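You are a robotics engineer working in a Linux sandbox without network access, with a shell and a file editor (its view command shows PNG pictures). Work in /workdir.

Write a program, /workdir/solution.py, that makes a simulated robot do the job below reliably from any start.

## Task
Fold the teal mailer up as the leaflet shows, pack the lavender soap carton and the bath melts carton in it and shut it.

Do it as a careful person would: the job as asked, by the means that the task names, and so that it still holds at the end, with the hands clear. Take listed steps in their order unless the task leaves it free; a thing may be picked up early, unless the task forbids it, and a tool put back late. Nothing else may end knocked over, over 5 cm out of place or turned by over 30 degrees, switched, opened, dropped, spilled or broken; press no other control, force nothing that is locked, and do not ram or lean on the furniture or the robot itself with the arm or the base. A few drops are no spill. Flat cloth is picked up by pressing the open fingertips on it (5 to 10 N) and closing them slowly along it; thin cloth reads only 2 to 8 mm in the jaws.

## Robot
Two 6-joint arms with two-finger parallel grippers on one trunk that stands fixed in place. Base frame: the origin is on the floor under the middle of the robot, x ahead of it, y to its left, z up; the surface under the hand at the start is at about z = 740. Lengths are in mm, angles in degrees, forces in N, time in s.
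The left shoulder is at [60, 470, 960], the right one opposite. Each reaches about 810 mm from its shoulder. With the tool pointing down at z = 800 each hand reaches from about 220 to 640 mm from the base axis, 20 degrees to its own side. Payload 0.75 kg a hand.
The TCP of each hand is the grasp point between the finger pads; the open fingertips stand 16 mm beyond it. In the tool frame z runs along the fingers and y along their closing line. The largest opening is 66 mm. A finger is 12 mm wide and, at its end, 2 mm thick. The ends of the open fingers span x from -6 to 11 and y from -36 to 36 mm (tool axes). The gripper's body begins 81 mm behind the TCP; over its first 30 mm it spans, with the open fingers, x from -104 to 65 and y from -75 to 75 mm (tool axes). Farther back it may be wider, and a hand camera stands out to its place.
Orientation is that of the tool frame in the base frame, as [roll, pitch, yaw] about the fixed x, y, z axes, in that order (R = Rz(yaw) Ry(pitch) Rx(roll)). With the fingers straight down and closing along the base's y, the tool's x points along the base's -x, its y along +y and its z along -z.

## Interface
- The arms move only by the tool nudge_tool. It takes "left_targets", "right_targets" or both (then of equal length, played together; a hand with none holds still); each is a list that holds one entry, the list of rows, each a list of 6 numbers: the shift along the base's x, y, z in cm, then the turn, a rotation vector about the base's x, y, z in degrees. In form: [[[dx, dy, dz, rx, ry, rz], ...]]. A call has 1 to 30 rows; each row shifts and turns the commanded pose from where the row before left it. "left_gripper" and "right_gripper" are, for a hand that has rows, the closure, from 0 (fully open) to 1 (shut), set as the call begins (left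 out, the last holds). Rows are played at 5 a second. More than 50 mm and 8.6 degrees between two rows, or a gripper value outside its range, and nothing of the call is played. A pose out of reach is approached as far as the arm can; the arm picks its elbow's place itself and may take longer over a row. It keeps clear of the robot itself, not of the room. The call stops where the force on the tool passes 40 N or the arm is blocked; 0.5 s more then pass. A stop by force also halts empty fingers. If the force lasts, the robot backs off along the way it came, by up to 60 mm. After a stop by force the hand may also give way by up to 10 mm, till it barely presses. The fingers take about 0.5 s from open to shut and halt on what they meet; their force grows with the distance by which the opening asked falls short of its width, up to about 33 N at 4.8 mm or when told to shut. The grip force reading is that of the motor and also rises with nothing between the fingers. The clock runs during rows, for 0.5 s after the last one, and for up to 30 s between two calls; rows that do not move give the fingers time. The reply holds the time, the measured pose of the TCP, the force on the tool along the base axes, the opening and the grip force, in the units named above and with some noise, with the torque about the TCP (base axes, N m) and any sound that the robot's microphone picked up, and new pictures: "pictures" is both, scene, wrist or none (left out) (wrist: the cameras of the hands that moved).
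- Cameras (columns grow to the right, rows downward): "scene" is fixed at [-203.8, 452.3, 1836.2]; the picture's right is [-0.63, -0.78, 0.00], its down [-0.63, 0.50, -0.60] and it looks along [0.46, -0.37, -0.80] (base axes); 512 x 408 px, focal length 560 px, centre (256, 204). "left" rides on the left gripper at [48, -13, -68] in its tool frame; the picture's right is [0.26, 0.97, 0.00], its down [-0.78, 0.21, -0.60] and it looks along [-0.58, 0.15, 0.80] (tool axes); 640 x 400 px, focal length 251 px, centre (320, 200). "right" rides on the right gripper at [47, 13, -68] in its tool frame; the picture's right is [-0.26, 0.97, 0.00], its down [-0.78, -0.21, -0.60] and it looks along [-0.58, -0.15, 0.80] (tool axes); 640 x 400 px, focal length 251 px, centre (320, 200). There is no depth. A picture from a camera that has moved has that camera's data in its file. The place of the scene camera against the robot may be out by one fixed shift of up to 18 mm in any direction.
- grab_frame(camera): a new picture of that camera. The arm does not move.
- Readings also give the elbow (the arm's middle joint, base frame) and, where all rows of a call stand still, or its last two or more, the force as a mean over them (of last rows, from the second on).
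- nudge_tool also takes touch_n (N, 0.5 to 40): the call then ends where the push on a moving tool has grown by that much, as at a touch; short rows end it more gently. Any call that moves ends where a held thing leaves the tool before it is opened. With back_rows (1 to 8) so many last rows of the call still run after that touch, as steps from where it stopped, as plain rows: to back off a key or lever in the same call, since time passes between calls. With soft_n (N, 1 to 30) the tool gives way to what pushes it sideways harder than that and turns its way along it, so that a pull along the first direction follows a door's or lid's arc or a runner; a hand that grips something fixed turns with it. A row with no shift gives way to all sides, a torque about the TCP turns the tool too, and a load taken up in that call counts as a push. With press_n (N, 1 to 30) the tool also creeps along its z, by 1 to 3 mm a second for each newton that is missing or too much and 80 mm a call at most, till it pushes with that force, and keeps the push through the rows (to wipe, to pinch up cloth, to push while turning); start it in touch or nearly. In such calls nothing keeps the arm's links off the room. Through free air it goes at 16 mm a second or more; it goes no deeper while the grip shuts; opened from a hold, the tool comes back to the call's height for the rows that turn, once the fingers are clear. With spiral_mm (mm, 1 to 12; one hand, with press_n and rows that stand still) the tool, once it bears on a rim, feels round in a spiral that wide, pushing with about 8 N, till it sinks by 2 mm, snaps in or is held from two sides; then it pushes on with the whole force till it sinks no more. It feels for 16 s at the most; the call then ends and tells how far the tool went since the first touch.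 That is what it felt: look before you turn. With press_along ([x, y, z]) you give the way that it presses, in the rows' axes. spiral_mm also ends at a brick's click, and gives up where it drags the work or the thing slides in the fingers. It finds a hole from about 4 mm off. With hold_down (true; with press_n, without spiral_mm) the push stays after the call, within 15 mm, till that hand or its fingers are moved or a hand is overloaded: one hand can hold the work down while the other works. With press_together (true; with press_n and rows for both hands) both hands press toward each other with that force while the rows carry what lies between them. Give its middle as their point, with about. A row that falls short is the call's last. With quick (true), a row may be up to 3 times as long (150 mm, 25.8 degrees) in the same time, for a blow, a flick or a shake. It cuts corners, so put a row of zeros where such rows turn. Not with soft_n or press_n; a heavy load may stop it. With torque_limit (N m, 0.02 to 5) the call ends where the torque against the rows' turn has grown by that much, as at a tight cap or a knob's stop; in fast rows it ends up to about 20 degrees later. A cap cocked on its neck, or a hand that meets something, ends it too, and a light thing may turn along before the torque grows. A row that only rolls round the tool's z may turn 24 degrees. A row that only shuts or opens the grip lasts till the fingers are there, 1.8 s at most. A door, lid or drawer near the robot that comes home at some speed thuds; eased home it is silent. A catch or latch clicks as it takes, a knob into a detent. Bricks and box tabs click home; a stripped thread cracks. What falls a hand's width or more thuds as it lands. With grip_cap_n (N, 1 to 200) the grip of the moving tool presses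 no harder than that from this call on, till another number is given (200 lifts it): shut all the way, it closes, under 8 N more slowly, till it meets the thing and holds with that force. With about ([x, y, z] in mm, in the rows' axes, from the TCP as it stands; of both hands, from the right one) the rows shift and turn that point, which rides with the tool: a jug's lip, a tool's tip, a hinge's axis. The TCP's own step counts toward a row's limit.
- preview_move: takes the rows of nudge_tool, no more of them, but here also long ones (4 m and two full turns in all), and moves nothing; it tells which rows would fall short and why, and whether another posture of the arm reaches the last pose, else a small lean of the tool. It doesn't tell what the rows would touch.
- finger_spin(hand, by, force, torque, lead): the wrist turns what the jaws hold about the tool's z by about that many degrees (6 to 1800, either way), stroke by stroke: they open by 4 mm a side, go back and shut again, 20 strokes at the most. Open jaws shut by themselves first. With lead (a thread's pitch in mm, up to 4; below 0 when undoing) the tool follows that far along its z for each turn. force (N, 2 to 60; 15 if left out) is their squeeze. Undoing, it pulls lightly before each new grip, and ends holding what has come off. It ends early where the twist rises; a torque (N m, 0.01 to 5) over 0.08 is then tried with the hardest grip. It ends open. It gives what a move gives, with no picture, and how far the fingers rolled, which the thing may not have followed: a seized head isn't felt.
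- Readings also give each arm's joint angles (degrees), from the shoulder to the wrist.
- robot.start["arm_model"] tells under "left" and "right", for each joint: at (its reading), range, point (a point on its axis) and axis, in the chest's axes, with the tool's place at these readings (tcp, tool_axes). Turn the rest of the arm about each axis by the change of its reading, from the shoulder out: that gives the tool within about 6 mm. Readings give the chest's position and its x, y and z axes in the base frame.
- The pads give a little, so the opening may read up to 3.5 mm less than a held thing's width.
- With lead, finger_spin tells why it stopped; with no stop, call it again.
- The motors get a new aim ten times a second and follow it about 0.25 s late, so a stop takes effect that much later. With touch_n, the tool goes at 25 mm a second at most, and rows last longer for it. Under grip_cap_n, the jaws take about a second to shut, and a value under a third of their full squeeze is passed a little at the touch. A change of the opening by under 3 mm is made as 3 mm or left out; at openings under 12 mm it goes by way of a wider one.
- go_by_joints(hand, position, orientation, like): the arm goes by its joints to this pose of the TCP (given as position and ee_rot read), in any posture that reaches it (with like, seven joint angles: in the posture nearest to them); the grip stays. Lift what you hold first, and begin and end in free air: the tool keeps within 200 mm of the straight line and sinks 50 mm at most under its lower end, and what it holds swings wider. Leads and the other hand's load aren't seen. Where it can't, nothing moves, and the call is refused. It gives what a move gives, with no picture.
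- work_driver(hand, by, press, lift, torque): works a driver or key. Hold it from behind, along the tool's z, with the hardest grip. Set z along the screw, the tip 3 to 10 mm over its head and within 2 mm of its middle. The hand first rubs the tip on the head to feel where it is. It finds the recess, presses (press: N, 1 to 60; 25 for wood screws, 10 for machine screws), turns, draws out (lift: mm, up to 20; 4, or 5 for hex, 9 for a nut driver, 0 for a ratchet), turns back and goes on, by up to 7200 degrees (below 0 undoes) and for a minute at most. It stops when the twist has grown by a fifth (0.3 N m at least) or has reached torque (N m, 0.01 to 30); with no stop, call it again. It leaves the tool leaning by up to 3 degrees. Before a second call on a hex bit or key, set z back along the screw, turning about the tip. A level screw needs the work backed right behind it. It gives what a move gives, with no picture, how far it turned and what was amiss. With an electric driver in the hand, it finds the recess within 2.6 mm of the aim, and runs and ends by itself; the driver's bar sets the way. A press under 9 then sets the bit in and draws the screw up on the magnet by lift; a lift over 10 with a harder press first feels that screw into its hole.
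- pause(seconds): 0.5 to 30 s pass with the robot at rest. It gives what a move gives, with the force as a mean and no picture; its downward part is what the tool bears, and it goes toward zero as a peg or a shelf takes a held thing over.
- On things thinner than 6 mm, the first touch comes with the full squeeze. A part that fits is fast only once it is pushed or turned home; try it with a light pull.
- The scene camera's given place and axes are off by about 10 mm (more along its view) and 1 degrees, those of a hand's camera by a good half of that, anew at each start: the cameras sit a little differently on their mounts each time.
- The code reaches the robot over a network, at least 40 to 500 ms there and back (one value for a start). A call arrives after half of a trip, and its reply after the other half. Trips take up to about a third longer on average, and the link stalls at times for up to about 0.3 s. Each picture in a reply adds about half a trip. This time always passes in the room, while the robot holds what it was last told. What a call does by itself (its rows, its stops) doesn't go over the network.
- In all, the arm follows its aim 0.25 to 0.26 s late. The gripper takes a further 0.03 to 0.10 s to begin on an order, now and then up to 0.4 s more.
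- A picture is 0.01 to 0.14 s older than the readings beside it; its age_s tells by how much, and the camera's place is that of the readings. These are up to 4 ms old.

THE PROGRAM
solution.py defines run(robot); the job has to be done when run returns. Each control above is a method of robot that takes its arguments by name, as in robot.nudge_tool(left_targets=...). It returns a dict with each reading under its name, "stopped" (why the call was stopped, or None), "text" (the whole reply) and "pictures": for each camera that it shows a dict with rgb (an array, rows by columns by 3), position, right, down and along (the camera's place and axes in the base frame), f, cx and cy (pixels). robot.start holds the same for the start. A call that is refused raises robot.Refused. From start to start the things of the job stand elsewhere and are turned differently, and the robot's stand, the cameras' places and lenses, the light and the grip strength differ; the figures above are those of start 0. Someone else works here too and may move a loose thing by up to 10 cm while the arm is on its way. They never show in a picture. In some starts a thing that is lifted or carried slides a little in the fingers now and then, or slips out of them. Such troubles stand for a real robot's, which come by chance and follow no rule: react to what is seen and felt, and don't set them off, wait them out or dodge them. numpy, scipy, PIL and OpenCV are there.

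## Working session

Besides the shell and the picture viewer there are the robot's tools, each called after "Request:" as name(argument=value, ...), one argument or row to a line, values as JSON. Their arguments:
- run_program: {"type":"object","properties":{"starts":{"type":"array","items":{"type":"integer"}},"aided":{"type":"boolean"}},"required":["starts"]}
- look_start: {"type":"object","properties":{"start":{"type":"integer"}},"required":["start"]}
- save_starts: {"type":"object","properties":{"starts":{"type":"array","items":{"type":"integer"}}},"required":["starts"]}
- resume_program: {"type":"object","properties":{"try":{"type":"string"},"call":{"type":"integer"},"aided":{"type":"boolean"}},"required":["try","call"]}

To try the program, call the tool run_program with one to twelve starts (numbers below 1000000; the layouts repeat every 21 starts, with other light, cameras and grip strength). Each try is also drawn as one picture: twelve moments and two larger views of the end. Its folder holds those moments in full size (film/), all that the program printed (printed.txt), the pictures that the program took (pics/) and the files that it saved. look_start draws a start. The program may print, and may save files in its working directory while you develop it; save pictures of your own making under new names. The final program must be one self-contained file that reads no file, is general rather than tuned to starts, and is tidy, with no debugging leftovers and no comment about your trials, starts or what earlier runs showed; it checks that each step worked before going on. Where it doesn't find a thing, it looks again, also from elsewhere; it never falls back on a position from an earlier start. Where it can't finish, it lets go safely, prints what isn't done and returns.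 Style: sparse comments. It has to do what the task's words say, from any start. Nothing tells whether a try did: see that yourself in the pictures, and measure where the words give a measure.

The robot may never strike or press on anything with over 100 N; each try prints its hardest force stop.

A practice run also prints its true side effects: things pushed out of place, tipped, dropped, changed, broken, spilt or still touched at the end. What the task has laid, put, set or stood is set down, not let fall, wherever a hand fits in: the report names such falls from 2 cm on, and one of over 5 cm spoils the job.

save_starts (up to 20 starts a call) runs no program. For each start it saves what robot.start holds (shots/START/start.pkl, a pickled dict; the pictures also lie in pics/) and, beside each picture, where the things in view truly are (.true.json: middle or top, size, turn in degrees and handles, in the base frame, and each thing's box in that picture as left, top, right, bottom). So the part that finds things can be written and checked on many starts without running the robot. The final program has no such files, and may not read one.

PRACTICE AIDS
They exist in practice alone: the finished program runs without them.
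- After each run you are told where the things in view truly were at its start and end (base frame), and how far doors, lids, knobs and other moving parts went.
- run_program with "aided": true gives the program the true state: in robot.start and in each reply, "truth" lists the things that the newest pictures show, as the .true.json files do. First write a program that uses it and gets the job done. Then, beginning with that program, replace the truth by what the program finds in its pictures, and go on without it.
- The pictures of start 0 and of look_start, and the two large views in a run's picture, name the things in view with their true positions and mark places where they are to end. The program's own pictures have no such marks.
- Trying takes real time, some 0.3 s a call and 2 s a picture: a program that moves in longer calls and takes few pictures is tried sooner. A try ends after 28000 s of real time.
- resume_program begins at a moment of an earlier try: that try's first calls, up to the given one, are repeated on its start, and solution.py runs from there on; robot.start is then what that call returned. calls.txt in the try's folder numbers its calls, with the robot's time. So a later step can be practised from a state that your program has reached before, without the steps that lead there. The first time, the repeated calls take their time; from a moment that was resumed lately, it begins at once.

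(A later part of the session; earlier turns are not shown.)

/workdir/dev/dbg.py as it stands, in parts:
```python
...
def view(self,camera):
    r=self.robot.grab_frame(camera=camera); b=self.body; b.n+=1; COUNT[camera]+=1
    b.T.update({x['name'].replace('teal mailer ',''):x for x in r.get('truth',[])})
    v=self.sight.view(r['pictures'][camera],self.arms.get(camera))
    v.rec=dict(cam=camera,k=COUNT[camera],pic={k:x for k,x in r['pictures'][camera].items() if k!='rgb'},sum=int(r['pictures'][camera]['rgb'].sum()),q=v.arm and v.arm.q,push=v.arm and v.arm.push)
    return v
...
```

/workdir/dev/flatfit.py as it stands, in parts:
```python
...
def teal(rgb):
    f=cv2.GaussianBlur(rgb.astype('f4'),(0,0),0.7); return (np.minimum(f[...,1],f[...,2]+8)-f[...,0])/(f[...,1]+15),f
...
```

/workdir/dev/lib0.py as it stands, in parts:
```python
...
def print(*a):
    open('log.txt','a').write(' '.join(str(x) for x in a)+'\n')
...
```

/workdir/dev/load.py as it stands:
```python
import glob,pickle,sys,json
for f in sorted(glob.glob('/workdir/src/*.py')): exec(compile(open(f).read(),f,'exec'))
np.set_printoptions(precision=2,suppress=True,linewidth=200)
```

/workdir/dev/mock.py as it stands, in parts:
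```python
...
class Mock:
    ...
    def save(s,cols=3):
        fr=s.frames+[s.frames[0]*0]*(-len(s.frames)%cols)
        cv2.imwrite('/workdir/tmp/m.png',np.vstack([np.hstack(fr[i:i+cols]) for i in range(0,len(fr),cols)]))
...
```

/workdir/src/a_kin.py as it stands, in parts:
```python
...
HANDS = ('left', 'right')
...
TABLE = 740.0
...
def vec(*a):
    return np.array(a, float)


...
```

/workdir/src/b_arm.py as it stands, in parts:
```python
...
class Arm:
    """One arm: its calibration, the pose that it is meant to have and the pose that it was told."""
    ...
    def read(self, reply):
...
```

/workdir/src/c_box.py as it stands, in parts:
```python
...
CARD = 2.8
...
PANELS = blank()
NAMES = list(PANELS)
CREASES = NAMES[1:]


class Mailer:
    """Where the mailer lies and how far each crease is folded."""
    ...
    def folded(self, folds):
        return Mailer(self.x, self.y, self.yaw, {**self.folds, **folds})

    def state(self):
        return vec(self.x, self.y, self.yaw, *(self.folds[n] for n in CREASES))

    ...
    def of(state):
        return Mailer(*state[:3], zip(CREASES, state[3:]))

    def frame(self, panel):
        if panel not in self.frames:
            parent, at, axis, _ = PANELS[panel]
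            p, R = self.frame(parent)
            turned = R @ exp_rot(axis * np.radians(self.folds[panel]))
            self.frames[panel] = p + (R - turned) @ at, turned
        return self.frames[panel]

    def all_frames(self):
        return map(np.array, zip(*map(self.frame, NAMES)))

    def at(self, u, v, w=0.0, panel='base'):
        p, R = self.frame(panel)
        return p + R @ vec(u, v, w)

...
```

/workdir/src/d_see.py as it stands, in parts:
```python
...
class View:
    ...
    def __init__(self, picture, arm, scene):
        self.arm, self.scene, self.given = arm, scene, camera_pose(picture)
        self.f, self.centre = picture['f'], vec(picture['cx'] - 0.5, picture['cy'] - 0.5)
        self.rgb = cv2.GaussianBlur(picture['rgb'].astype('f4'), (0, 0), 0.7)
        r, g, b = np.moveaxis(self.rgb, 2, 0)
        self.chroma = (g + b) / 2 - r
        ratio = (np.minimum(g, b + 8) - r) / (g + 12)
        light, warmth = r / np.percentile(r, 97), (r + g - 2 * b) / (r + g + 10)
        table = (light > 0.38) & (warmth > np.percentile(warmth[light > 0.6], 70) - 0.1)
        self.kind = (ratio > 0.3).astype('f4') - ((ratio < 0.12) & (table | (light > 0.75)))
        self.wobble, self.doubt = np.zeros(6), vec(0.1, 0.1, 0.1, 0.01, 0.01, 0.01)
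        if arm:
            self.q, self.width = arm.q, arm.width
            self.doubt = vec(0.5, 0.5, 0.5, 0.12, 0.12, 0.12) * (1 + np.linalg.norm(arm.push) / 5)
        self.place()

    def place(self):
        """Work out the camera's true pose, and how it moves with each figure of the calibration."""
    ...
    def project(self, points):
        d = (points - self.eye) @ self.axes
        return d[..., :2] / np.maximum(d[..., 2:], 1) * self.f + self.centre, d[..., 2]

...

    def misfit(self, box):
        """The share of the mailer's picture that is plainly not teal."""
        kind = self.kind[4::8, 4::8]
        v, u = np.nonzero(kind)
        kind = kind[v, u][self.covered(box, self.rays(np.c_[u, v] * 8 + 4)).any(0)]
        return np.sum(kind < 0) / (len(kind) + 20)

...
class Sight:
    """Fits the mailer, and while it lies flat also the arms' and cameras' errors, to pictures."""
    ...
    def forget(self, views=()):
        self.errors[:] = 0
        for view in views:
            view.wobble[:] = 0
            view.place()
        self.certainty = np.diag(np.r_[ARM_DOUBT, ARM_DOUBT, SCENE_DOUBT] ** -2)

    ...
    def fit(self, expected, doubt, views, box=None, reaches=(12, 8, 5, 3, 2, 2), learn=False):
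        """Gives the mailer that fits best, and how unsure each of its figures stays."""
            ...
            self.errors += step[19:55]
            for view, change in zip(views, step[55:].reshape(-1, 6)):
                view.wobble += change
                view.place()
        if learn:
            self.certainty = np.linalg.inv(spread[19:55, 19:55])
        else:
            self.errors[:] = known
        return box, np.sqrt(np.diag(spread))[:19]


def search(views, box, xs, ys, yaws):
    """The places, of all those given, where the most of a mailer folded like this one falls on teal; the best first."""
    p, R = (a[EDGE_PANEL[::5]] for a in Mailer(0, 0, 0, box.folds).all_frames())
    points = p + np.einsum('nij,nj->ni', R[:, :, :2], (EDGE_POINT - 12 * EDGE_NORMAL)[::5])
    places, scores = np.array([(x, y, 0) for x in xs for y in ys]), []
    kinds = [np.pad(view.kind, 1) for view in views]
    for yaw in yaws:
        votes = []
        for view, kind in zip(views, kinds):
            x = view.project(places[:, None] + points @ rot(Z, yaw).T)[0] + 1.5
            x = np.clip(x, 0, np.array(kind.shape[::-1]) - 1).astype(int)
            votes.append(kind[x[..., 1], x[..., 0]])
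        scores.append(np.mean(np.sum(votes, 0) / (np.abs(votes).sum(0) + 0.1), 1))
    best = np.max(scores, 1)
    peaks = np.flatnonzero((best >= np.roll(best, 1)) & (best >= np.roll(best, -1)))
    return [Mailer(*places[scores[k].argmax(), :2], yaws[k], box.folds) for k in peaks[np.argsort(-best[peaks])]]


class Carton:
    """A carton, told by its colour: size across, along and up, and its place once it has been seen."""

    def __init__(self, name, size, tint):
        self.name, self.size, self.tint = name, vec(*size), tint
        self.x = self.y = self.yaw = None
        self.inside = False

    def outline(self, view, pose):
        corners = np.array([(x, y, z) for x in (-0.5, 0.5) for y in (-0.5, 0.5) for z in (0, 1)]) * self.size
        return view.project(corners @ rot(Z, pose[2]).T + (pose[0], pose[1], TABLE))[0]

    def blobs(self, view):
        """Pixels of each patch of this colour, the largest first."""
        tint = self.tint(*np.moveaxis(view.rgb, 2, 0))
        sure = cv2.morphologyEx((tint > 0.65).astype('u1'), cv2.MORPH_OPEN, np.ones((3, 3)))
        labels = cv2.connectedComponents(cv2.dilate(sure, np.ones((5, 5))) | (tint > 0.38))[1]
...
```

```bash
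cd /workdir && cat dev/mk.sh dev/mont.py dev/t_kind.py; ls runs/075_start3/pics | head -12; ls runs/075_start3/pics | wc -l; cat > dev/shots.py <<'E'
exec(open('/workdir/dev/load.py').read())
import os,re
from PIL import Image
def short(n): return ''.join(w[0] for w in n.split()).upper()
def ints(v): return ','.join(str(int(round(x))) for x in v)
def load_shots(d):
    S=pickle.load(open(d+'/shots.pkl','rb'))
    files={c:sorted(glob.glob(f'{d}/pics/*_{c}.png'),key=lambda f:int(os.path.basename(f).split('_')[0])) for c in ('left','right','scene')}
    for s in S:
        for v in s['views']:
            v['file']=files[v['cam']][v['k']]
    return S
def setup(s):
    arms={h:Arm(h) for h in HANDS}; sight=Sight(arms); sight.errors[:]=s['errors']; sight.certainty=s['certainty']
    views=[]
    for v in s['views']:
        a=arms.get(v['cam'])
        if a: a.q,a.push,a.camera,a.width=v['q'],v['push'],s['camera'][v['cam']],66
        rgb=np.array(Image.open(v['file']).convert('RGB'))
        if rgb.sum()!=v['sum']: print('sum differs',v['file'])
        w=sight.view({**v['pic'],'rgb':rgb},a); w.raw=rgb; views.append(w)
    return sight,views
def draw(view,box,col=(255,0,0),img=None):
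    img=view.raw.copy() if img is None else img
    for n,(_,_,_,o) in PANELS.items():
        p,R=box.frame(n); P=p+np.c_[o,np.zeros(len(o))]@R.T
        x,dd=view.project(P)
        if (dd>10).all(): cv2.polylines(img,[np.round(x*8).astype('i4')],True,col,1,cv2.LINE_AA,3)
    return img
def row(imgs,h=400):
    return np.hstack([cv2.resize(i,(int(i.shape[1]*h/i.shape[0]),h),interpolation=cv2.INTER_AREA) for i in imgs])
E
python3 - <<'E'
exec(open('/workdir/dev/shots.py').read())
for st in (3,):
    S=load_shots(f'runs/075_start{st}')
    for i,s in enumerate(S):
        print(i,s['n'],s['tag'],s['folds'],ints(s['truth'][:3]),' '.join(f"{short(n)}{'' if n in s['seen'] else '?'}={x:.0f}" for n,x in zip(CREASES,s['truth'][3:]) if abs(x)>1.5),[ 'H' if v['push'] is not None and v['push'].any() else '-' for v in s['views']])
E
```

```text
cd /workdir; cat src/*.py dev/dbg.py "$1" > solution.py
[ -n "$2" ] && python3 -c "
import base64,pickle,sys
d=open('$2','rb').read(); open('solution.py','a').write('\nSTATE=%r\n'%base64.b64encode(d))"
python3 -c "import ast;ast.parse(open('solution.py').read())"
import sys,glob,os
from PIL import Image,ImageDraw
# usage: mont.py cols scale crop|- files...
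cols=int(sys.argv[1]); sc=float(sys.argv[2]); crop=None if sys.argv[3]=='-' else tuple(map(int,sys.argv[3].split(',')))
ims=[]
for f in sys.argv[4:]:
    im=Image.open(f).convert('RGB')
    if crop and 'scene' in f: im=im.crop(crop)
    im=im.resize((int(im.width*sc),int(im.height*sc)),Image.LANCZOS); ImageDraw.Draw(im).text((3,3),os.path.basename(f)[:-4],fill=(255,0,0)); ims.append(im)
w=max(i.width for i in ims); h=max(i.height for i in ims)
W=Image.new('RGB',(w*cols,h*((len(ims)+cols-1)//cols)))
for k,im in enumerate(ims): W.paste(im,(k%cols*w,k//cols*h))
W.save('/workdir/tmp/m.png')
exec(open('/workdir/dev/t_cal.py').read().split('for st,')[0])
from PIL import Image
tiles=[]
for f in sys.argv[1:]:
    p=json.load(open(f[:-3]+'json')); p['rgb']=np.array(Image.open(f).convert('RGB')); v=View(p,None,np.zeros(6))
    k=np.zeros_like(p['rgb']); k[v.kind>0]=(0,200,200); k[v.kind<0]=(230,200,150)
    tiles.append(np.vstack([cv2.resize(x,(400,280)) for x in (p['rgb'],k)]))
n=4
while len(tiles)%n: tiles.append(tiles[0]*0)
cv2.imwrite('tmp/m.png',np.vstack([np.hstack(tiles[i:i+n]) for i in range(0,len(tiles),n)])[...,::-1])
000_left.json
000_left.png
000_right.json
000_right.png
000_scene.json
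000_scene.png
005_left.json
005_left.png
006_right.json
006_right.png
010_left.json
010_left.png
348
0 37 find the mailer and the cartons {} 305,65,-91  ['-', '-', '-']
1 58 move the lavender soap carton aside {} 305,65,-91  ['-', '-', '-']
2 79 move the bath melts carton aside {} 305,65,-91  ['-', '-', '-']
3 102 slide the blank into reach {} 317,-20,-112  ['-', '-', '-']
4 111 raise the back wall {} 317,-21,-112  ['H', '-', '-']
5 125 raise the back wall {'back': 6} 318,-21,-112 B=3 ['H', '-', '-']
6 139 raise the back wall {'back': 6} 317,-21,-112 B=7 ['H', '-', '-']
7 155 raise the back wall {'back': 40} 376,-22,-117 B=39 ['-', '-', '-']
8 166 bend the front wall {} 377,-24,-116 B=39 ['H', '-', '-']
9 181 bend the front wall {'front': 23} 380,-23,-117 B=40 ['-', '-', '-']
10 190 bend the front wall {} 379,-22,-118 F=15 B=40 LO=3 RO=3 ['H', '-', '-']
11 206 bend the front wall {'front': 23} 367,-11,-121 F?=15 B=42 ['-', '-', '-']
12 218 crease the back wall {} 367,-11,-121 F=18 B=42 ['H', '-', '-']
13 234 crease the back wall {'back': 88} 365,-9,-121 F?=18 B=88 RBE=-14 ['-', '-', '-']
14 256 slide the mailer away {} 401,-39,-97 F?=18 B?=88 RBE=-10 ['-', '-', '-']
15 275 slide the mailer away {} 439,-38,-83 F=19 B?=88 LBE=-12 RBE?=-10 ['-', '-', '-']
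16 285 raise the front wall {} 440,-38,-83 F=19 B=69 LBE=-12 RBE=-10 ['H', '-', '-']
17 302 raise the front wall {'front': 52} 440,-37,-82 F=53 B?=69 LBE?=-12 RBE?=-10 ['-', '-', '-']
18 314 crease the front wall {} 440,-37,-82 F=53 B=69 LBE=-12 RBE=-10 ['H', '-', '-']
19 331 crease the front wall {'front': 90} 441,-35,-82 F=92 B?=69 LFE=-33 LBE=-12 RFE=-33 RBE?=-10 ['-', '-', '-']
20 351 slide the mailer back {} 412,-3,-90 F?=92 B?=69 LFE=-33 LBE?=-12 RFE=-33 RBE=-10 ['-', '-', '-']
21 362 fold the left ears in {} 412,-3,-90 F=92 B=72 LFE=-33 LBE=-12 RFE=-33 RBE=-10 ['-', 'H', '-']
22 379 fold the left ears in {'left back ear': 82, 'left front ear': 82} 412,-3,-90 F?=92 B?=72 LFE=84 LBE=82 RFE=-33 RBE=-10 ['-', '-', '-']
23 390 fold the right ears in {} 412,-4,-90 F=82 B=69 LFE=84 LBE=82 RFE=-33 RBE=-10 ['H', '-', '-']
24 408 fold the right ears in {'right back ear': 82, 'right front ear': 82} 412,-3,-89 F?=82 B?=69 LFE=84 LBE=82 RFE=86 RBE=82 ['-', '-', '-']
25 416 roll the right side wall {} 412,-3,-89 F=80 B=70 LFE=84 LBE=82 RFE=86 RBE=82 ['H', '-', '-']
26 437 roll the right side wall {'right top': 4, 'right inner': 16} 413,-2,-88 F=92 B=89 LFE=84 LBE=82 RFE=86 RBE=82 ['H', '-', '-']
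27 452 roll the right side wall {'right top': 4, 'right inner': 16} 413,-2,-88 F=92 B=89 LFE=84 LBE=82 RFE=86 RBE=82 ['H', '-', '-']
28 465 roll the right side wall {'right top': 4, 'right inner': 16} 413,-2,-88 F=92 B=89 LFE=84 LBE=82 RFE=86 RBE=82 ['H', '-', '-']
29 479 roll the right side wall {'right top': 4, 'right inner': 16} 413,-2,-88 F=92 B=89 LFE=84 LBE=82 RFE=86 RBE=82 ['H', '-', '-']
30 487 roll the right side wall {'right outer': 90, 'right top': 90, 'right inner': 90} 413,2,-88 F?=92 B?=89 LFE=84 LBE=82 RI=28 RFE=86 RBE=82 RW=4 ['-', '-', '-']
31 498 roll the right side wall {} 413,2,-88 F=92 B=88 LFE=84 LBE=82 RI?=28 RFE=86 RBE=82 RW?=4 ['H', '-', '-']
32 514 roll the right side wall {'right outer': 43} 413,2,-88 F=90 B=85 LFE=84 LBE=82 RO=42 RI?=28 RFE=86 RBE=82 RW?=4 ['H', '-', '-']
33 552 roll the right side wall {'right outer': 90, 'right top': 90, 'right inner': 90} 413,4,-89 F=90 B?=85 LFE=84 LBE=82 RO=90 RT=80 RI=99 RFE=90 RBE=90 RW=4 ['-', '-', '-']
34 562 roll the left side wall {} 412,1,-88 F=90 B=88 LFE=84 LBE=82 RO=90 RT=80 RI=99 RFE?=90 RBE=90 RW=4 ['-', 'H', '-']
35 583 roll the left side wall {'left top': 4, 'left inner': 16} 411,1,-88 F=90 B=88 LFE=84 LBE=82 RO=90 RT=80 RI=99 RFE?=90 RBE=90 RW=4 ['-', 'H', '-']
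36 603 roll the left side wall {'left top': 4, 'left inner': 16} 411,1,-88 F=90 B=88 LFE=84 LBE=82 RO=90 RT=80 RI=99 RFE?=90 RBE=90 RW=4 ['-', 'H', '-']
37 624 roll the left side wall {'left top': 4, 'left inner': 16} 411,1,-88 F=90 B=88 LFE=84 LBE=82 RO=90 RT=80 RI=99 RFE?=90 RBE=90 RW=4 ['-', 'H', '-']
38 645 roll the left side wall {'left top': 4, 'left inner': 16} 410,4,-88 F=90 B=88 LFE=84 LBE=82 RO=90 RT=80 RI=99 RFE?=90 RBE=90 RW=4 ['-', 'H', '-']
39 652 roll the left side wall {'left outer': 90, 'left top': 90, 'left inner': 90} 411,-3,-88 F?=90 B?=88 LFE=84 LBE=82 RO=90 RT=80 RI=99 RFE?=90 RBE=90 RW=4 ['-', '-', '-']
40 664 roll the left side wall {} 409,-7,-87 F=90 B=88 LFE=83 LBE=82 RO=90 RT=80 RI=99 RFE?=90 RBE=90 RW=4 ['-', 'H', '-']
41 685 roll the left side wall {'left top': 4, 'left inner': 16} 410,-8,-88 F=90 B=88 LFE=83 LBE=82 RO=90 RT=80 RI=99 RFE?=90 RBE=90 RW=4 ['-', 'H', '-']
42 704 roll the left side wall {'left top': 4, 'left inner': 16} 410,-8,-88 F=90 B=88 LFE=83 LBE=82 RO=90 RT=80 RI=99 RFE?=90 RBE=90 RW=4 ['-', 'H', '-']
43 725 roll the left side wall {'left top': 4, 'left inner': 16} 410,-7,-88 F=90 B=88 LFE=83 LBE=82 RO=90 RT=80 RI=99 RFE?=90 RBE=90 RW=4 ['-', 'H', '-']
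44 746 roll the left side wall {'left top': 4, 'left inner': 16} 409,-5,-88 F=90 B=88 LFE=83 LBE=82 RO=90 RT=80 RI=99 RFE?=90 RBE=90 RW=4 ['-', 'H', '-']
45 752 roll the left side wall {'left outer': 90, 'left top': 90, 'left inner': 90} 410,-10,-88 F?=90 B?=88 LFE=83 LBE=82 RO=90 RT=80 RI=99 RFE?=90 RBE=90 RW=4 ['-', '-', '-']
46 762 roll the left side wall {} 409,-14,-87 F=90 B=89 LFE=83 LBE=82 RO=90 RT=80 RI=99 RFE?=90 RBE=90 RW=4 ['-', 'H', '-']
47 782 roll the left side wall {'left top': 4, 'left inner': 16} 409,-14,-87 F=90 B=89 LFE=83 LBE=82 RO=90 RT=80 RI=99 RFE?=90 RBE=90 RW=4 ['-', 'H', '-']
48 802 roll the left side wall {'left outer': 90, 'left top': 90, 'left inner': 90} 409,-21,-86 F?=90 B?=89 LFE=83 LBE=82 RO=90 RT=80 RI=99 RFE?=90 RBE=90 RW=4 ['-', '-', '-']
```

```bash
cd /workdir && cat > dev/v_shot.py <<'E'
exec(open('/workdir/dev/shots.py').read())
S=load_shots(sys.argv[1]); rows=[]
for i in map(int,sys.argv[2:]):
    sight,views=setup(S[i]); t=Mailer.of(S[i]['truth'])
    rows.append(row([draw(v,t) for v in views],330))
Image.fromarray(np.vstack(rows)).save('/workdir/tmp/m.png')
E
python3 dev/v_shot.py runs/075_start3 5 7 16 22
```

```text
(no output)
```

View /workdir/tmp/m.png

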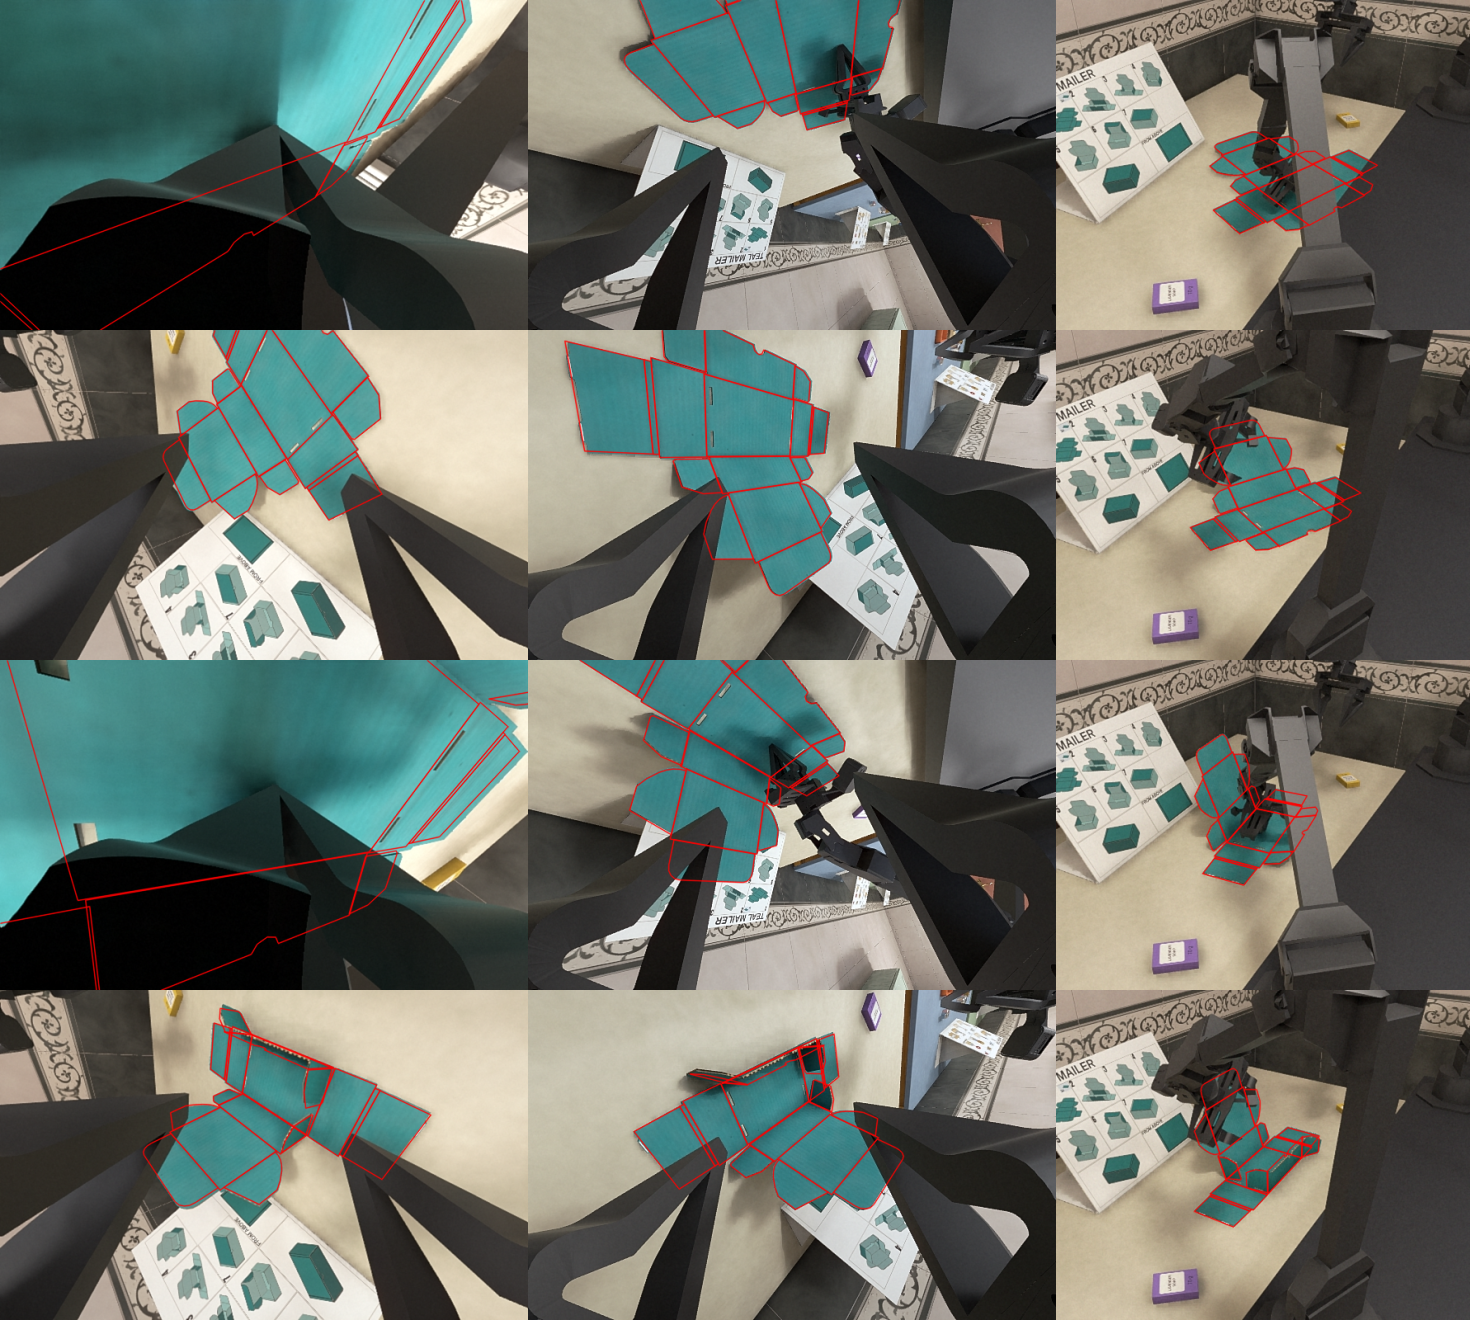

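```bash
cd /workdir && python3 - <<'E'
s=open('src/c_box.py').read()
s=s.replace("""CREASES = NAMES[1:]
""","""CREASES = NAMES[1:]
CORNERS = np.vstack([outline for *_, outline in PANELS.values()])
CORNER_PANEL = np.repeat(np.arange(len(NAMES)), [len(outline) for *_, outline in PANELS.values()])
""")
s=s.replace("""    def at(self, u, v, w=0.0, panel='base'):""","""    def corners(self):
        p, R = (a[CORNER_PANEL] for a in self.all_frames())
        return p + np.einsum('nij,nj->ni', R[:, :, :2], CORNERS) + R[:, :, 2] * CARD / 2

    def at(self, u, v, w=0.0, panel='base'):""")
open('src/c_box.py','w').write(s)
s=open('src/d_see.py').read()
s=s.replace("""    def misfit(self, box):""","""    def overlap(self, corners):
        \"\"\"Pixels of teal within the mailer's picture, less those that are plainly not teal.\"\"\"
        mask = np.zeros(self.coarse.shape, 'u1')
        pixels = np.clip(self.project(corners)[0] * 4, -3e4, 3e4).astype('i4')
        for outline in np.split(pixels, np.flatnonzero(np.diff(CORNER_PANEL)) + 1):
            cv2.fillPoly(mask, [outline], 1, shift=3)
        return 4 * self.coarse[mask > 0].sum()

    def misfit(self, box):""")
s=s.replace("""        self.wobble, self.doubt = np.zeros(6), vec(0.1""","""        self.coarse = self.kind[::2, ::2].copy()
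        self.wobble, self.doubt = np.zeros(6), vec(0.1""")
open('src/d_see.py','w').write(s)
E
cat > dev/t_track.py <<'E'
exec(open('/workdir/dev/shots.py').read())
import time
def overlap(views,box):
    c=box.corners()
    return sum(v.overlap(c) for v in views)-200*max(TABLE-2-c[:,2].min(),0)
def scan(views,box,expected,moved):
    for crease in list(moved)+CREASES:
        angles=expected.folds[crease]+np.arange(-120,121,5)
        angles=angles[(angles>-50)&(angles<140)]
        off=np.abs(angles-expected.folds[crease])
        cost=np.minimum(off*10,150 if crease in moved else 300)+off
        sc=np.array([overlap(views,box.folded({crease:a})) for a in angles])-cost
        box=box.folded({crease:angles[sc.argmax()]})
    return box
def track(sight,last,folds,views):
    free=[v for v in views if not v.arm or not v.arm.push.any()]
    expected=last.folded(folds)
    doubt=np.r_[15,15,5,[3 if 'top' in n else 12 if n in folds or n=='back' else 3 for n in CREASES]]
    box=sight.fit(expected,doubt,free,reaches=(20,12,8,5))[0]
    box=scan(free,Mailer(box.x,box.y,box.yaw,expected.folds),expected,folds)
    box,sd=sight.fit(box,doubt,views,reaches=(8,5,3,2,2))
    return box,sd
if __name__=='__main__':
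  for st in sys.argv[1:]:
    S=load_shots(f'runs/075_start{st}'); box=Mailer(0,0,0)
    for i,s in enumerate(S[:34]):
        sight,views=setup(s); t0=time.time()
        box,sd=track(sight,Mailer(*s['last'][:3],box.folds),s['folds'],views)
        d=box.state()-s['truth']
        print(i,s['tag'][:18],'H' if any(v.arm and v.arm.push.any() for v in views) else '-',np.round(d[:3],1),ints(100*v.misfit(box) for v in views),' '.join(f"{short(n)}{'' if n in s['seen'] else '?'}={box.folds[n]:.0f}({x:.0f}~{e:.0f})" for n,x,e in zip(CREASES,s['truth'][3:],sd[3:]) if abs(x-box.folds[n])>2.5),f'{time.time()-t0:.1f}s')
E
python3 dev/t_track.py 3
```

```text
0 find the mailer an - [-0.2  0.5 -0. ] 0,0,0 LI=3(0~2) 0.7s
1 move the lavender  - [-0.3  0.5  0.1] 0,0,0 LT=-3(0~2) 0.8s
2 move the bath melt - [ 0.1 -0.  -0.1] 0,0,0  0.8s
3 slide the blank in - [ 0.3 -0.4  0.2] 0,0,0 LT=-2(0~2) RT=5(0~3) 0.8s
4 raise the back wal H [-0.4  1.2 -0.1] 0,0,0  0.6s
5 raise the back wal H [-0.6  0.1  0. ] 0,0,1  0.7s
6 raise the back wal H [0.7 0.2 0. ] 0,0,0  0.7s
7 raise the back wal - [-0.3  0.4  0.3] 1,0,0 T=-5(1~2) LW?=-3(0~1) 0.9s
8 bend the front wal H [ 0.2  0.  -0.5] 0,0,0 LI=3(-0~2) 0.7s
9 bend the front wal - [-0.5  0.2 -0.4] 0,0,0 F?=25(-0~1) 0.9s
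10 bend the front wal H [ 1.  -1.   0.4] 0,1,2 F=0(15~1) B=60(40~2) LI=4(-0~3) LW?=5(0~2) RO=5(3~1) 0.7s
11 bend the front wal - [-0.1 -0.1 -0.3] 0,0,0 F?=19(15~1) T=4(1~2) LI=3(-0~2) 0.7s
12 crease the back wa H [-0.1 -0.6 -0.4] 0,0,0  0.3s
13 crease the back wa - [-0.3  0.4 -0.1] 1,1,0 LBE?=-14(-2~1) RT=-3(-0~2) 0.4s
14 slide the mailer a - [36.7  1.4 11.6] 4,3,2 F?=-1(18~2) B?=83(88~1) L=-4(-1~2) T=-39(1~2) LT=5(0~3) LI=4(0~2) LW=-36(-0~2) RT=-3(-0~3) RFE=6(0~3) RBE=45(-10~2) RW=27(0~2) 0.5s
15 slide the mailer a - [ 0.3 -0.3  0.1] 1,0,0 B?=68(88~1) L?=3(-1~1) T?=-13(1~2) LT=4(-0~2) LW=-31(-0~3) 0.4s
16 raise the front wa H [-0.7 -0.8  0. ] 1,0,0 T?=-8(1~2) LT=4(-0~2) LI=-3(0~2) LW=-3(-0~1) 0.3s
17 raise the front wa - [-0.4  0.1 -0.1] 0,0,0 T=-2(1~2) LT=3(-0~2) LI=-3(0~2) 0.5s
18 crease the front w H [-0.5 -0.4 -0. ] 0,0,1 LT=4(-0~2) LI=-3(0~3) 0.4s
19 crease the front w - [ 1.2 -0.6  0.2] 1,1,0 T?=4(1~2) LT=4(-0~2) LI=-3(0~2) RI=3(0~2) 0.5s
20 slide the mailer b - [0.8 0.3 0.5] 2,1,0 B?=72(69~1) T=5(1~2) LT=4(-0~2) RI=3(0~2) 0.4s
21 fold the left ears H [1.  1.1 0.5] 2,1,0  0.4s
22 fold the left ears - [ 0.2 -0.7  0.4] 2,1,1 F?=83(92~1) T?=6(1~2) LFE=80(84~12) LBE=86(82~3) RI=3(0~2) 0.7s
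23 fold the right ear H [ 0.2 -0.1  0.3] 2,1,1 T?=4(1~2) LFE=80(84~3) LBE=86(82~3) 0.5s
24 fold the right ear - [-0.1  0.6 -0.4] 1,1,0 T=5(1~2) LFE=80(84~3) LBE=85(82~2) RFE=82(86~12) 0.5s
25 roll the right sid H [ 0.5  0.  -0.4] 4,1,0 F=84(80~2) LT=4(-0~2) LFE=80(84~3) LBE=85(82~2) RFE=82(86~3) 0.4s
26 roll the right sid H [ 0.7 -0.5 -0.5] 3,2,0 F=84(92~3) T?=4(1~1) LT=5(-0~2) LFE=80(84~3) LBE=85(82~3) RT?=4(-0~3) RI?=16(0~5) RFE=82(86~3) RW?=5(0~1) 0.4s
27 roll the right sid H [ 0.7 -0.3 -0.5] 3,1,0 F=83(92~3) LT=5(-0~2) LFE=80(84~3) LBE=86(82~3) RO=-2(0~2) RT?=9(-0~3) RI?=18(0~4) RFE=82(86~3) RW?=5(0~1) 0.4s
28 roll the right sid H [ 1.3 -0.5 -0.3] 3,1,0 F=82(92~1) LT=5(-0~2) LFE=80(84~3) LBE=86(82~3) RT?=14(-0~3) RI?=14(0~3) RFE=82(86~3) RW?=4(0~1) 0.7s
29 roll the right sid H [ 1.7 -0.7 -0.2] 3,1,0 F=81(92~1) LT=5(-0~2) LFE=80(84~3) LBE=87(82~3) RT?=14(-0~3) RI?=16(0~3) RFE=82(86~3) RW?=4(0~1) 0.7s
30 roll the right sid - [ 0.   0.2 -0.6] 2,1,1 F?=86(92~1) LT=5(-0~2) LFE=80(84~3) LBE=87(82~2) RT=-29(-0~3) RI=56(28~4) RFE=82(86~3) 0.9s
31 roll the right sid H [ 0.6 -0.8 -0.6] 2,1,0 F=86(92~3) LT=5(-0~2) LFE=80(84~3) LBE=87(82~3) RT?=-28(-0~2) RI?=56(28~2) RFE=82(86~3) 0.7s
32 roll the right sid H [ 0.6 -0.2 -0.5] 2,2,0 F=86(90~3) L=-2(1~1) LT=5(-0~2) LFE=80(84~3) LBE=86(82~3) RO=46(42~1) RT?=-29(-0~2) RI?=55(28~2) RFE=82(86~3) 0.7s
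33 roll the right sid - [1.1 0.5 0.4] 2,1,0 B?=89(85~1) LT=4(-0~2) LFE=80(84~3) LBE=86(82~3) RT=90(80~3) RI=90(99~12) RFE=82(90~3) RBE=82(90~3) 0.9s
```

```bash
cd /workdir && python3 dev/v_shot.py runs/075_start3 28 33 && python3 - <<'E'
from PIL import Image
im=Image.open('/workdir/tmp/m.png'); im.crop((528,0,1470,660)).resize((1413,990),Image.LANCZOS).save('/workdir/tmp/m.png')
E
```

```text
(no output)
```

View /workdir/tmp/m.png

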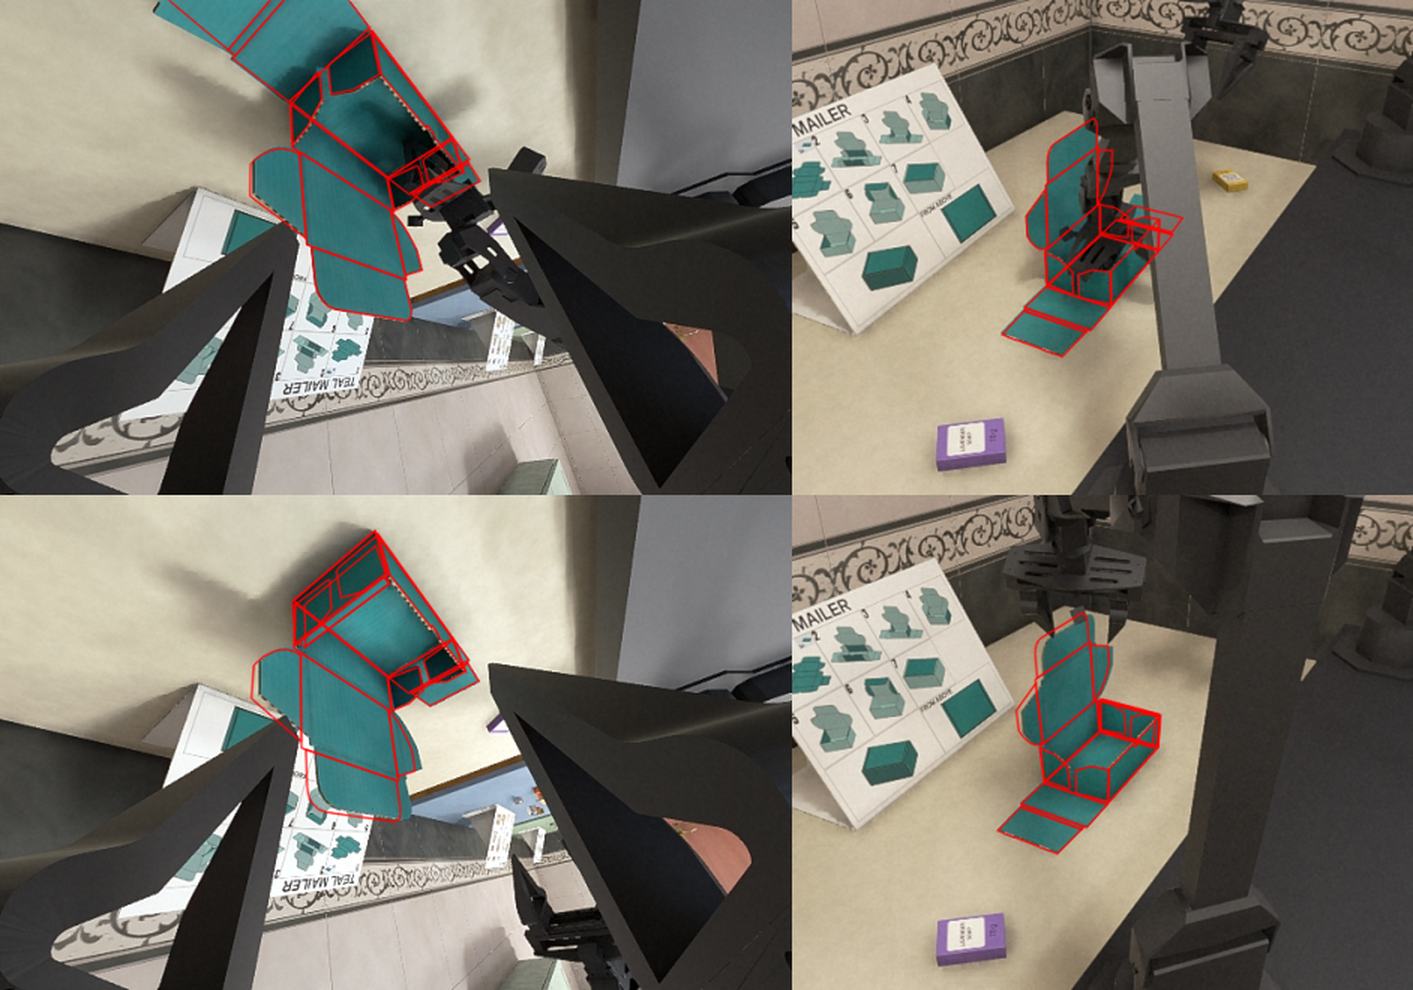

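```bash
cd /workdir && python3 - <<'E'
s=open('src/d_see.py').read()
s=s.replace('''        return box, np.sqrt(np.diag(spread))[:19]

''','''        return box, np.sqrt(np.diag(spread))[:19]

    def track(self, last, folds, views):
        """The mailer after a step that should have given these folds; it may have failed, or moved the mailer."""
        free = [view for view in views if not view.pressed]
        doubt = np.r_[15, 15, 5, [1.5 if 'top' in n else 10 if n in folds or n == 'back' else 2.5 for n in CREASES]]
        around, found = np.arange(-120, 121, 10), []
        for cost, start in enumerate([last.folded(folds), last][:1 + bool(folds)]):
            jumped = search(free, start, last.x + around, last.y + around, last.yaw + around[::2] / 3)[0]
            for box in (start, jumped)[:1 + (np.abs(jumped.state() - start.state()).max() > 10)]:
                for view in views:
                    view.steady()
                placed = self.fit(box, doubt, free, reaches=(20, 12, 8, 5))[0]
                meant, surprise = scan(free, Mailer(placed.x, placed.y, placed.yaw, start.folds), folds)
                fitted, unsure = self.fit(meant, doubt, views, reaches=(8, 5, 3, 2, 2))
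                found.append((overlap(free, fitted) - surprise - 150 * cost - 300 * (box is jumped), meant, fitted, unsure))
        return max(found, key=lambda f: f[0])[1:]


def overlap(views, box):
    corners = box.corners()
    return sum(view.overlap(corners) for view in views) - 200 * max(TABLE - 2 - corners[:, 2].min(), 0)


def scan(views, box, moved):
    """Try each crease through its range, and keep another angle where the pictures clearly ask for it."""
    surprise = 0
    for crease in [n for n in CREASES if n in moved] + CREASES:
        angles = box.folds[crease] + np.arange(-140, 141, 5)
        angles = angles[(angles > (-50 if 'ear' in crease or 'wing' in crease else -8)) & (angles < 140) | (angles == box.folds[crease])]
        off = np.abs(angles - box.folds[crease])
        costs = np.minimum(10 * off, 100 if crease in moved else 250) + off * (1 + 9 * ('top' in crease))
        best = np.argmax([overlap(views, box.folded({crease: a})) for a in angles] - costs)
        box, surprise = box.folded({crease: angles[best]}), surprise + costs[best]
    return box, surprise

''')
s=s.replace('''        self.wobble, self.doubt = np.zeros(6), vec(0.1, 0.1, 0.1, 0.01, 0.01, 0.01)
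        if arm:
            self.q, self.width = arm.q, arm.width
            self.doubt = vec(0.5, 0.5, 0.5, 0.12, 0.12, 0.12) * (1 + np.linalg.norm(arm.push) / 5)
        self.place()
''','''        self.pressed, self.doubt = False, vec(0.1, 0.1, 0.1, 0.01, 0.01, 0.01)
        if arm:
            self.q, self.pressed = arm.q, arm.push.any()
            self.doubt = vec(0.5, 0.5, 0.5, 0.12, 0.12, 0.12) * (1 + np.linalg.norm(arm.push) / 5)
        self.steady()

    def steady(self):
        self.wobble = np.zeros(6)
        self.place()
''')
s=s.replace('''            view.wobble[:] = 0
            view.place()
''','''            view.steady()
''')
open('src/d_see.py','w').write(s)
E
cat > dev/t_track.py <<'E'
exec(open('/workdir/dev/shots.py').read())
import time
for d in sys.argv[1:]:
    S=load_shots(d); meant=Mailer(0,0,0); print(d)
    for i,s in enumerate(S[:36]):
        sight,views=setup(s); t0=time.time()
        meant,box,sd=sight.track(Mailer(*s['last'][:3],meant.folds),s['folds'],views)
        meant=meant.folded({n:a for n,a in box.folds.items() if abs(a-meant.folds[n])>5})
        d=box.state()-s['truth']
        h=[box.at(*a)[2]-TABLE for a in ((77,255,0,'tuck'),(225,0,0,'right inner'),(-225,0,0,'left inner'))]
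        print(i,s['tag'][:14],'H' if any(v.pressed for v in views) else '-',int(views[1].q[0]) if not views[1].pressed else int(views[0].q[0]),np.round(d[:3],1),np.round(sd[:2].max(),1),ints(100*v.misfit(box) for v in views if not v.pressed),'h',ints(h),' '.join(f"{short(n)}{'' if n in s['seen'] else '?'}={box.folds[n]:.0f}({x:.0f})" for n,x,e in zip(CREASES,s['truth'][3:],sd[3:]) if abs(x-box.folds[n])>4.5),f'{time.time()-t0:.0f}s')
E
(python3 dev/t_track.py runs/075_start3 > tmp/a.txt &  python3 dev/t_track.py runs/075_start11 > tmp/b.txt; wait); cat tmp/a.txt tmp/b.txt
```

```text
runs/075_start3
0 find the maile - 36 [-0.1  0.5 -0. ] 2.4 0,0,0 h 0,0,1  1s
1 move the laven - 36 [-0.1  0.5  0. ] 2.4 0,0,0 h 0,1,1  1s
2 move the bath  - 20 [ 0.2 -0.1 -0.1] 2.4 0,0,0 h -1,1,0 LT=-5(0) LI=5(0) 1s
3 slide the blan - 20 [ 0.3 -0.3  0.2] 2.4 0,0,0 h 0,3,0 LT=-5(0) LI=5(-0) 1s
4 raise the back H 35 [-0.4  1.3 -0.2] 2.5 0,0 h 0,1,1 LT=-5(0) LI=5(-0) 1s
5 raise the back H 36 [-0.5  0.2  0. ] 2.5 0,1 h 11,1,1 LT=-5(0) LI=5(-0) 1s
6 raise the back H 21 [0.7 0.4 0. ] 2.5 0,0 h 22,0,1 LT=-5(0) LI=5(-0) 1s
7 raise the back - 21 [-0.2  0.4  0.3] 2.5 1,0,0 h 125,2,1 LT=-5(0) LI=6(-0) 2s
8 bend the front H 36 [ 0.2  0.2 -0.5] 2.6 0,0 h 126,0,0 LT=-5(0) LI=6(-0) 1s
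9 bend the front - 36 [-0.5  0.3 -0.4] 2.6 0,0,0 h 127,2,1 F?=25(-0) LT=-5(0) LI=5(-0) 2s
10 bend the front H 21 [ 0.5 -1.2  0.3] 2.6 1,2 h 173,13,10 F=0(15) B=61(40) LT=-5(0) LI=6(-0) LBE=6(0) 1s
11 bend the front - 21 [-0.2  0.1 -0.3] 2.5 0,0,0 h 134,4,2 LT=-5(0) LI=5(-0) 1s
12 crease the bac H 36 [-0.3 -0.3 -0.4] 2.6 0,0 h 134,2,0 LT=-5(0) LI=5(-0) LBE=4(-2) 1s
13 crease the bac - 36 [-0.4  0.4 -0.1] 2.5 1,1,0 h 200,0,1 LT=-5(0) LI?=5(-0) LBE?=-13(-2) 2s
14 slide the mail - 21 [0.5 0.1 0.4] 2.6 0,0,0 h 179,1,0 B?=63(88) LT=-6(0) LI=8(0) LBE?=-10(-2) 1s
15 slide the mail - 21 [-0.   0.   0.1] 2.7 1,0,0 h 185,0,1 B?=67(88) LT=-6(-0) LI=8(0) 1s
16 raise the fron H 36 [-0.7 -0.6 -0.1] 2.7 0,0 h 186,0,0 LT=-6(-0) LI=8(0) 1s
17 raise the fron - 35 [-0.5  0.2 -0.1] 2.7 0,0,0 h 186,0,0 LT=-5(-0) LI=5(0) 2s
18 crease the fro H 21 [-0.5 -0.3 -0. ] 2.7 0,1 h 186,0,0 LT=-5(-0) LI=5(0) 1s
19 crease the fro - 21 [ 1.2 -0.5  0.2] 2.7 1,1,1 h 186,0,0 LT=-5(-0) LI=5(0) 2s
20 slide the mail - 36 [0.8 0.4 0.5] 2.6 2,1,1 h 189,0,0 LT=-5(-0) LI=6(0) 1s
21 fold the left  H 35 [1.  1.3 0.6] 2.7 2,0 h 189,0,1 LT?=-6(-0) LI?=8(0) 1s
22 fold the left  - 21 [ 0.1 -0.7  0.4] 2.6 2,1,1 h 186,0,-1 F?=82(92) B?=66(72) LT=-5(-0) LI=5(0) LBE=88(82) 2s
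23 fold the right H 21 [ 0.  -0.1  0.2] 2.6 1,1 h 186,0,0 LT=-5(-0) LI=6(0) LBE=88(82) 1s
24 fold the right - 36 [-0.2  0.4 -0.4] 2.6 1,1,0 h 187,0,0 LT=-5(-0) LI=5(0) 2s
25 roll the right H 36 [ 0.3 -0.  -0.4] 2.7 1,0 h 187,-1,0 F=85(80) LT=-5(-0) LI=6(0) LBE=87(82) 1s
26 roll the right H 21 [ 0.4 -0.4 -0.5] 2.7 1,0 h 200,17,0 F=85(92) LI=6(0) LBE=88(82) RI?=15(0) RW?=5(0) 1s
27 roll the right H 21 [ 0.5 -0.3 -0.4] 2.7 1,0 h 200,24,0 F=85(92) LI=6(0) LBE=88(82) RI?=21(0) 1s
28 roll the right H 36 [ 1.1 -0.4 -0.2] 2.7 1,0 h 200,28,0 F=85(92) LT=-5(-0) LI=6(0) LBE=88(82) RT?=9(-0) RI?=18(0) 1s
29 roll the right H 36 [ 1.6 -0.6 -0.1] 2.7 1,0 h 200,30,0 F=85(92) LI=6(0) LBE=88(82) RI?=25(0) 1s
30 roll the right - 21 [-0.   0.2 -0.5] 2.6 2,1,1 h 200,29,0 F?=84(92) LT=-5(-0) LI=6(0) LBE=87(82) 2s
31 roll the right H 21 [ 0.5 -0.6 -0.5] 2.7 1,0 h 200,28,0 F=85(92) LI=6(0) LBE=88(82) 1s
32 roll the right H 35 [ 0.4 -0.3 -0.5] 2.7 2,0 h 199,108,0 F=85(90) LI=6(0) LBE=87(82) RT?=5(-0) RI?=23(28) 2s
33 roll the right - 35 [1.2 0.5 0.5] 2.6 2,1,0 h 200,3,0 LT=-5(-0) LI=6(0) LBE=87(82) RT=90(80) RI=90(99) RFE=82(90) RBE=82(90) 3s
34 roll the left  H 22 [ 0.5  0.  -0.2] 2.7 2,0 h 200,2,0 LT?=-6(-0) LI?=8(0) LBE=88(82) RT=90(80) RI=90(99) RFE?=82(90) RBE=82(90) 1s
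35 roll the left  H 22 [ 1.  -0.3 -0.2] 2.7 2,0 h 200,2,0 LT?=-5(-0) LI?=6(0) LBE=88(82) RT=90(80) RI=90(99) RFE?=82(90) RBE=82(90) 2s
runs/075_start11
0 find the maile - 36 [-0.1 -0.2 -0. ] 2.5 0,0,0 h 0,0,0  1s
1 move the laven - 36 [-0.  -0.3  0. ] 2.5 0,0,0 h 0,0,0  1s
2 move the bath  - 21 [-0.1 -0.7  0.1] 2.5 0,1,0 h 0,0,-1  1s
3 slide the blan - 21 [ 0.7 -0.3 -0.1] 2.4 0,0,0 h 0,0,-1  1s
4 raise the back H 36 [ 0.7 -0.7 -0.2] 2.5 0,0 h 0,0,-1  1s
5 raise the back H 36 [ 0.7  0.1 -0.4] 2.5 0,0 h 21,0,0  2s
6 raise the back - 20 [0.5 0.2 0. ] 2.6 0,0,0 h 123,0,0 T=6(0) 2s
7 bend the front H 20 [0.5 0.3 0.2] 2.6 1,0 h 120,1,-1  1s
8 bend the front - 36 [ 0.3 -0.5  0.6] 2.6 0,0,0 h 126,1,1 F?=20(-0) 2s
9 bend the front H 36 [ 0.3 -1.6  0.4] 2.7 3,1 h 166,16,11 F=1(13) B=55(39) LW?=9(-0) RW=-45(1) 1s
10 bend the front - 21 [0.7 0.3 0.1] 2.6 0,1,0 h 117,2,1  2s
11 crease the bac H 21 [ 0.7  0.1 -0. ] 2.6 1,0 h 117,1,-1  1s
12 crease the bac - 36 [0.6 0.3 0.2] 2.6 0,0,1 h 200,0,-1 LBE?=-14(-1) 2s
13 slide the mail - 35 [ 0.8 -0.1  0.1] 2.7 1,1,0 h 197,0,0 B?=78(89) LBE?=-17(-1) RBE=-4(-17) 1s
14 slide the mail - 21 [ 0.4 -0.1  0.2] 2.7 1,0,0 h 196,-1,-1 B?=78(89) LBE?=-17(-1) 1s
15 raise the fron H 20 [0.3 0.1 0.1] 2.7 0,0 h 197,0,-1  1s
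16 raise the fron - 36 [0.3 0.1 0.2] 2.7 0,0,0 h 197,0,-1  2s
17 crease the fro H 36 [0.1 0.4 0.2] 2.8 0,0 h 197,0,0  1s
18 crease the fro - 21 [ 0.6 -0.4  0.3] 2.7 2,0,1 h 197,-1,-2  2s
19 slide the mail - 20 [0.7 0.1 0.1] 2.6 1,2,1 h 196,-1,-1  1s
20 fold the left  H 36 [-0.   0.1  0.1] 2.6 2,0 h 194,0,0  1s
21 fold the left  - 36 [-0.2  0.   0.2] 2.6 0,1,1 h 190,-1,-1 F?=82(91) 2s
22 fold the right H 20 [0.7 0.2 0.2] 2.6 1,1 h 190,0,-1 LBE=87(82) 1s
23 fold the right - 21 [0.3 0.1 0.3] 2.6 1,1,0 h 187,-1,0  2s
24 roll the right H 35 [0.2 0.5 0.1] 2.7 1,1 h 187,0,0 LBE=88(82) 1s
25 roll the right H 35 [1.4 0.9 0.1] 2.7 2,3 h 200,19,0 LBE=87(82) RI?=14(0) RW?=7(0) 2s
26 roll the right H 20 [0.4 0.5 0.3] 2.7 2,3 h 200,25,0 LBE=87(82) RI?=20(0) RW?=7(0) 2s
27 roll the right H 20 [0.5 0.7 0.2] 2.7 3,3 h 200,27,0 T?=-4(1) LBE=87(82) RI?=21(0) RW?=6(0) 2s
28 roll the right H 35 [0.9 0.5 0.4] 2.7 1,3 h 200,29,0 LBE=87(82) RI?=24(0) RW?=7(0) 1s
29 roll the right - 35 [0.4 0.3 0.1] 2.6 1,2,1 h 200,29,-1 LBE=87(82) 2s
30 roll the right H 20 [-0.3  0.7  0.2] 2.7 2,1 h 200,29,-1 LBE=87(82) 1s
31 roll the right H 20 [0.3 0.4 0.4] 2.7 3,0 h 200,107,0 LBE=87(82) 1s
32 roll the right - 36 [ 1.9 -0.2  0.8] 2.6 2,2,0 h 200,75,-2 F?=94(89) LBE=87(82) RT=79(34) RI=34(80) 2s
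33 roll the right H 35 [ 0.8 -2.7  0.6] 2.7 2,1 h 200,76,-6 LBE=87(82) RT?=79(34) RI=33(80) 1s
34 roll the right - 20 [ 0.9 -0.6 -0.2] 2.6 2,1,5 h 200,82,-2 LFE=82(76) LBE=87(82) RT=79(54) RI=27(53) 3s
```

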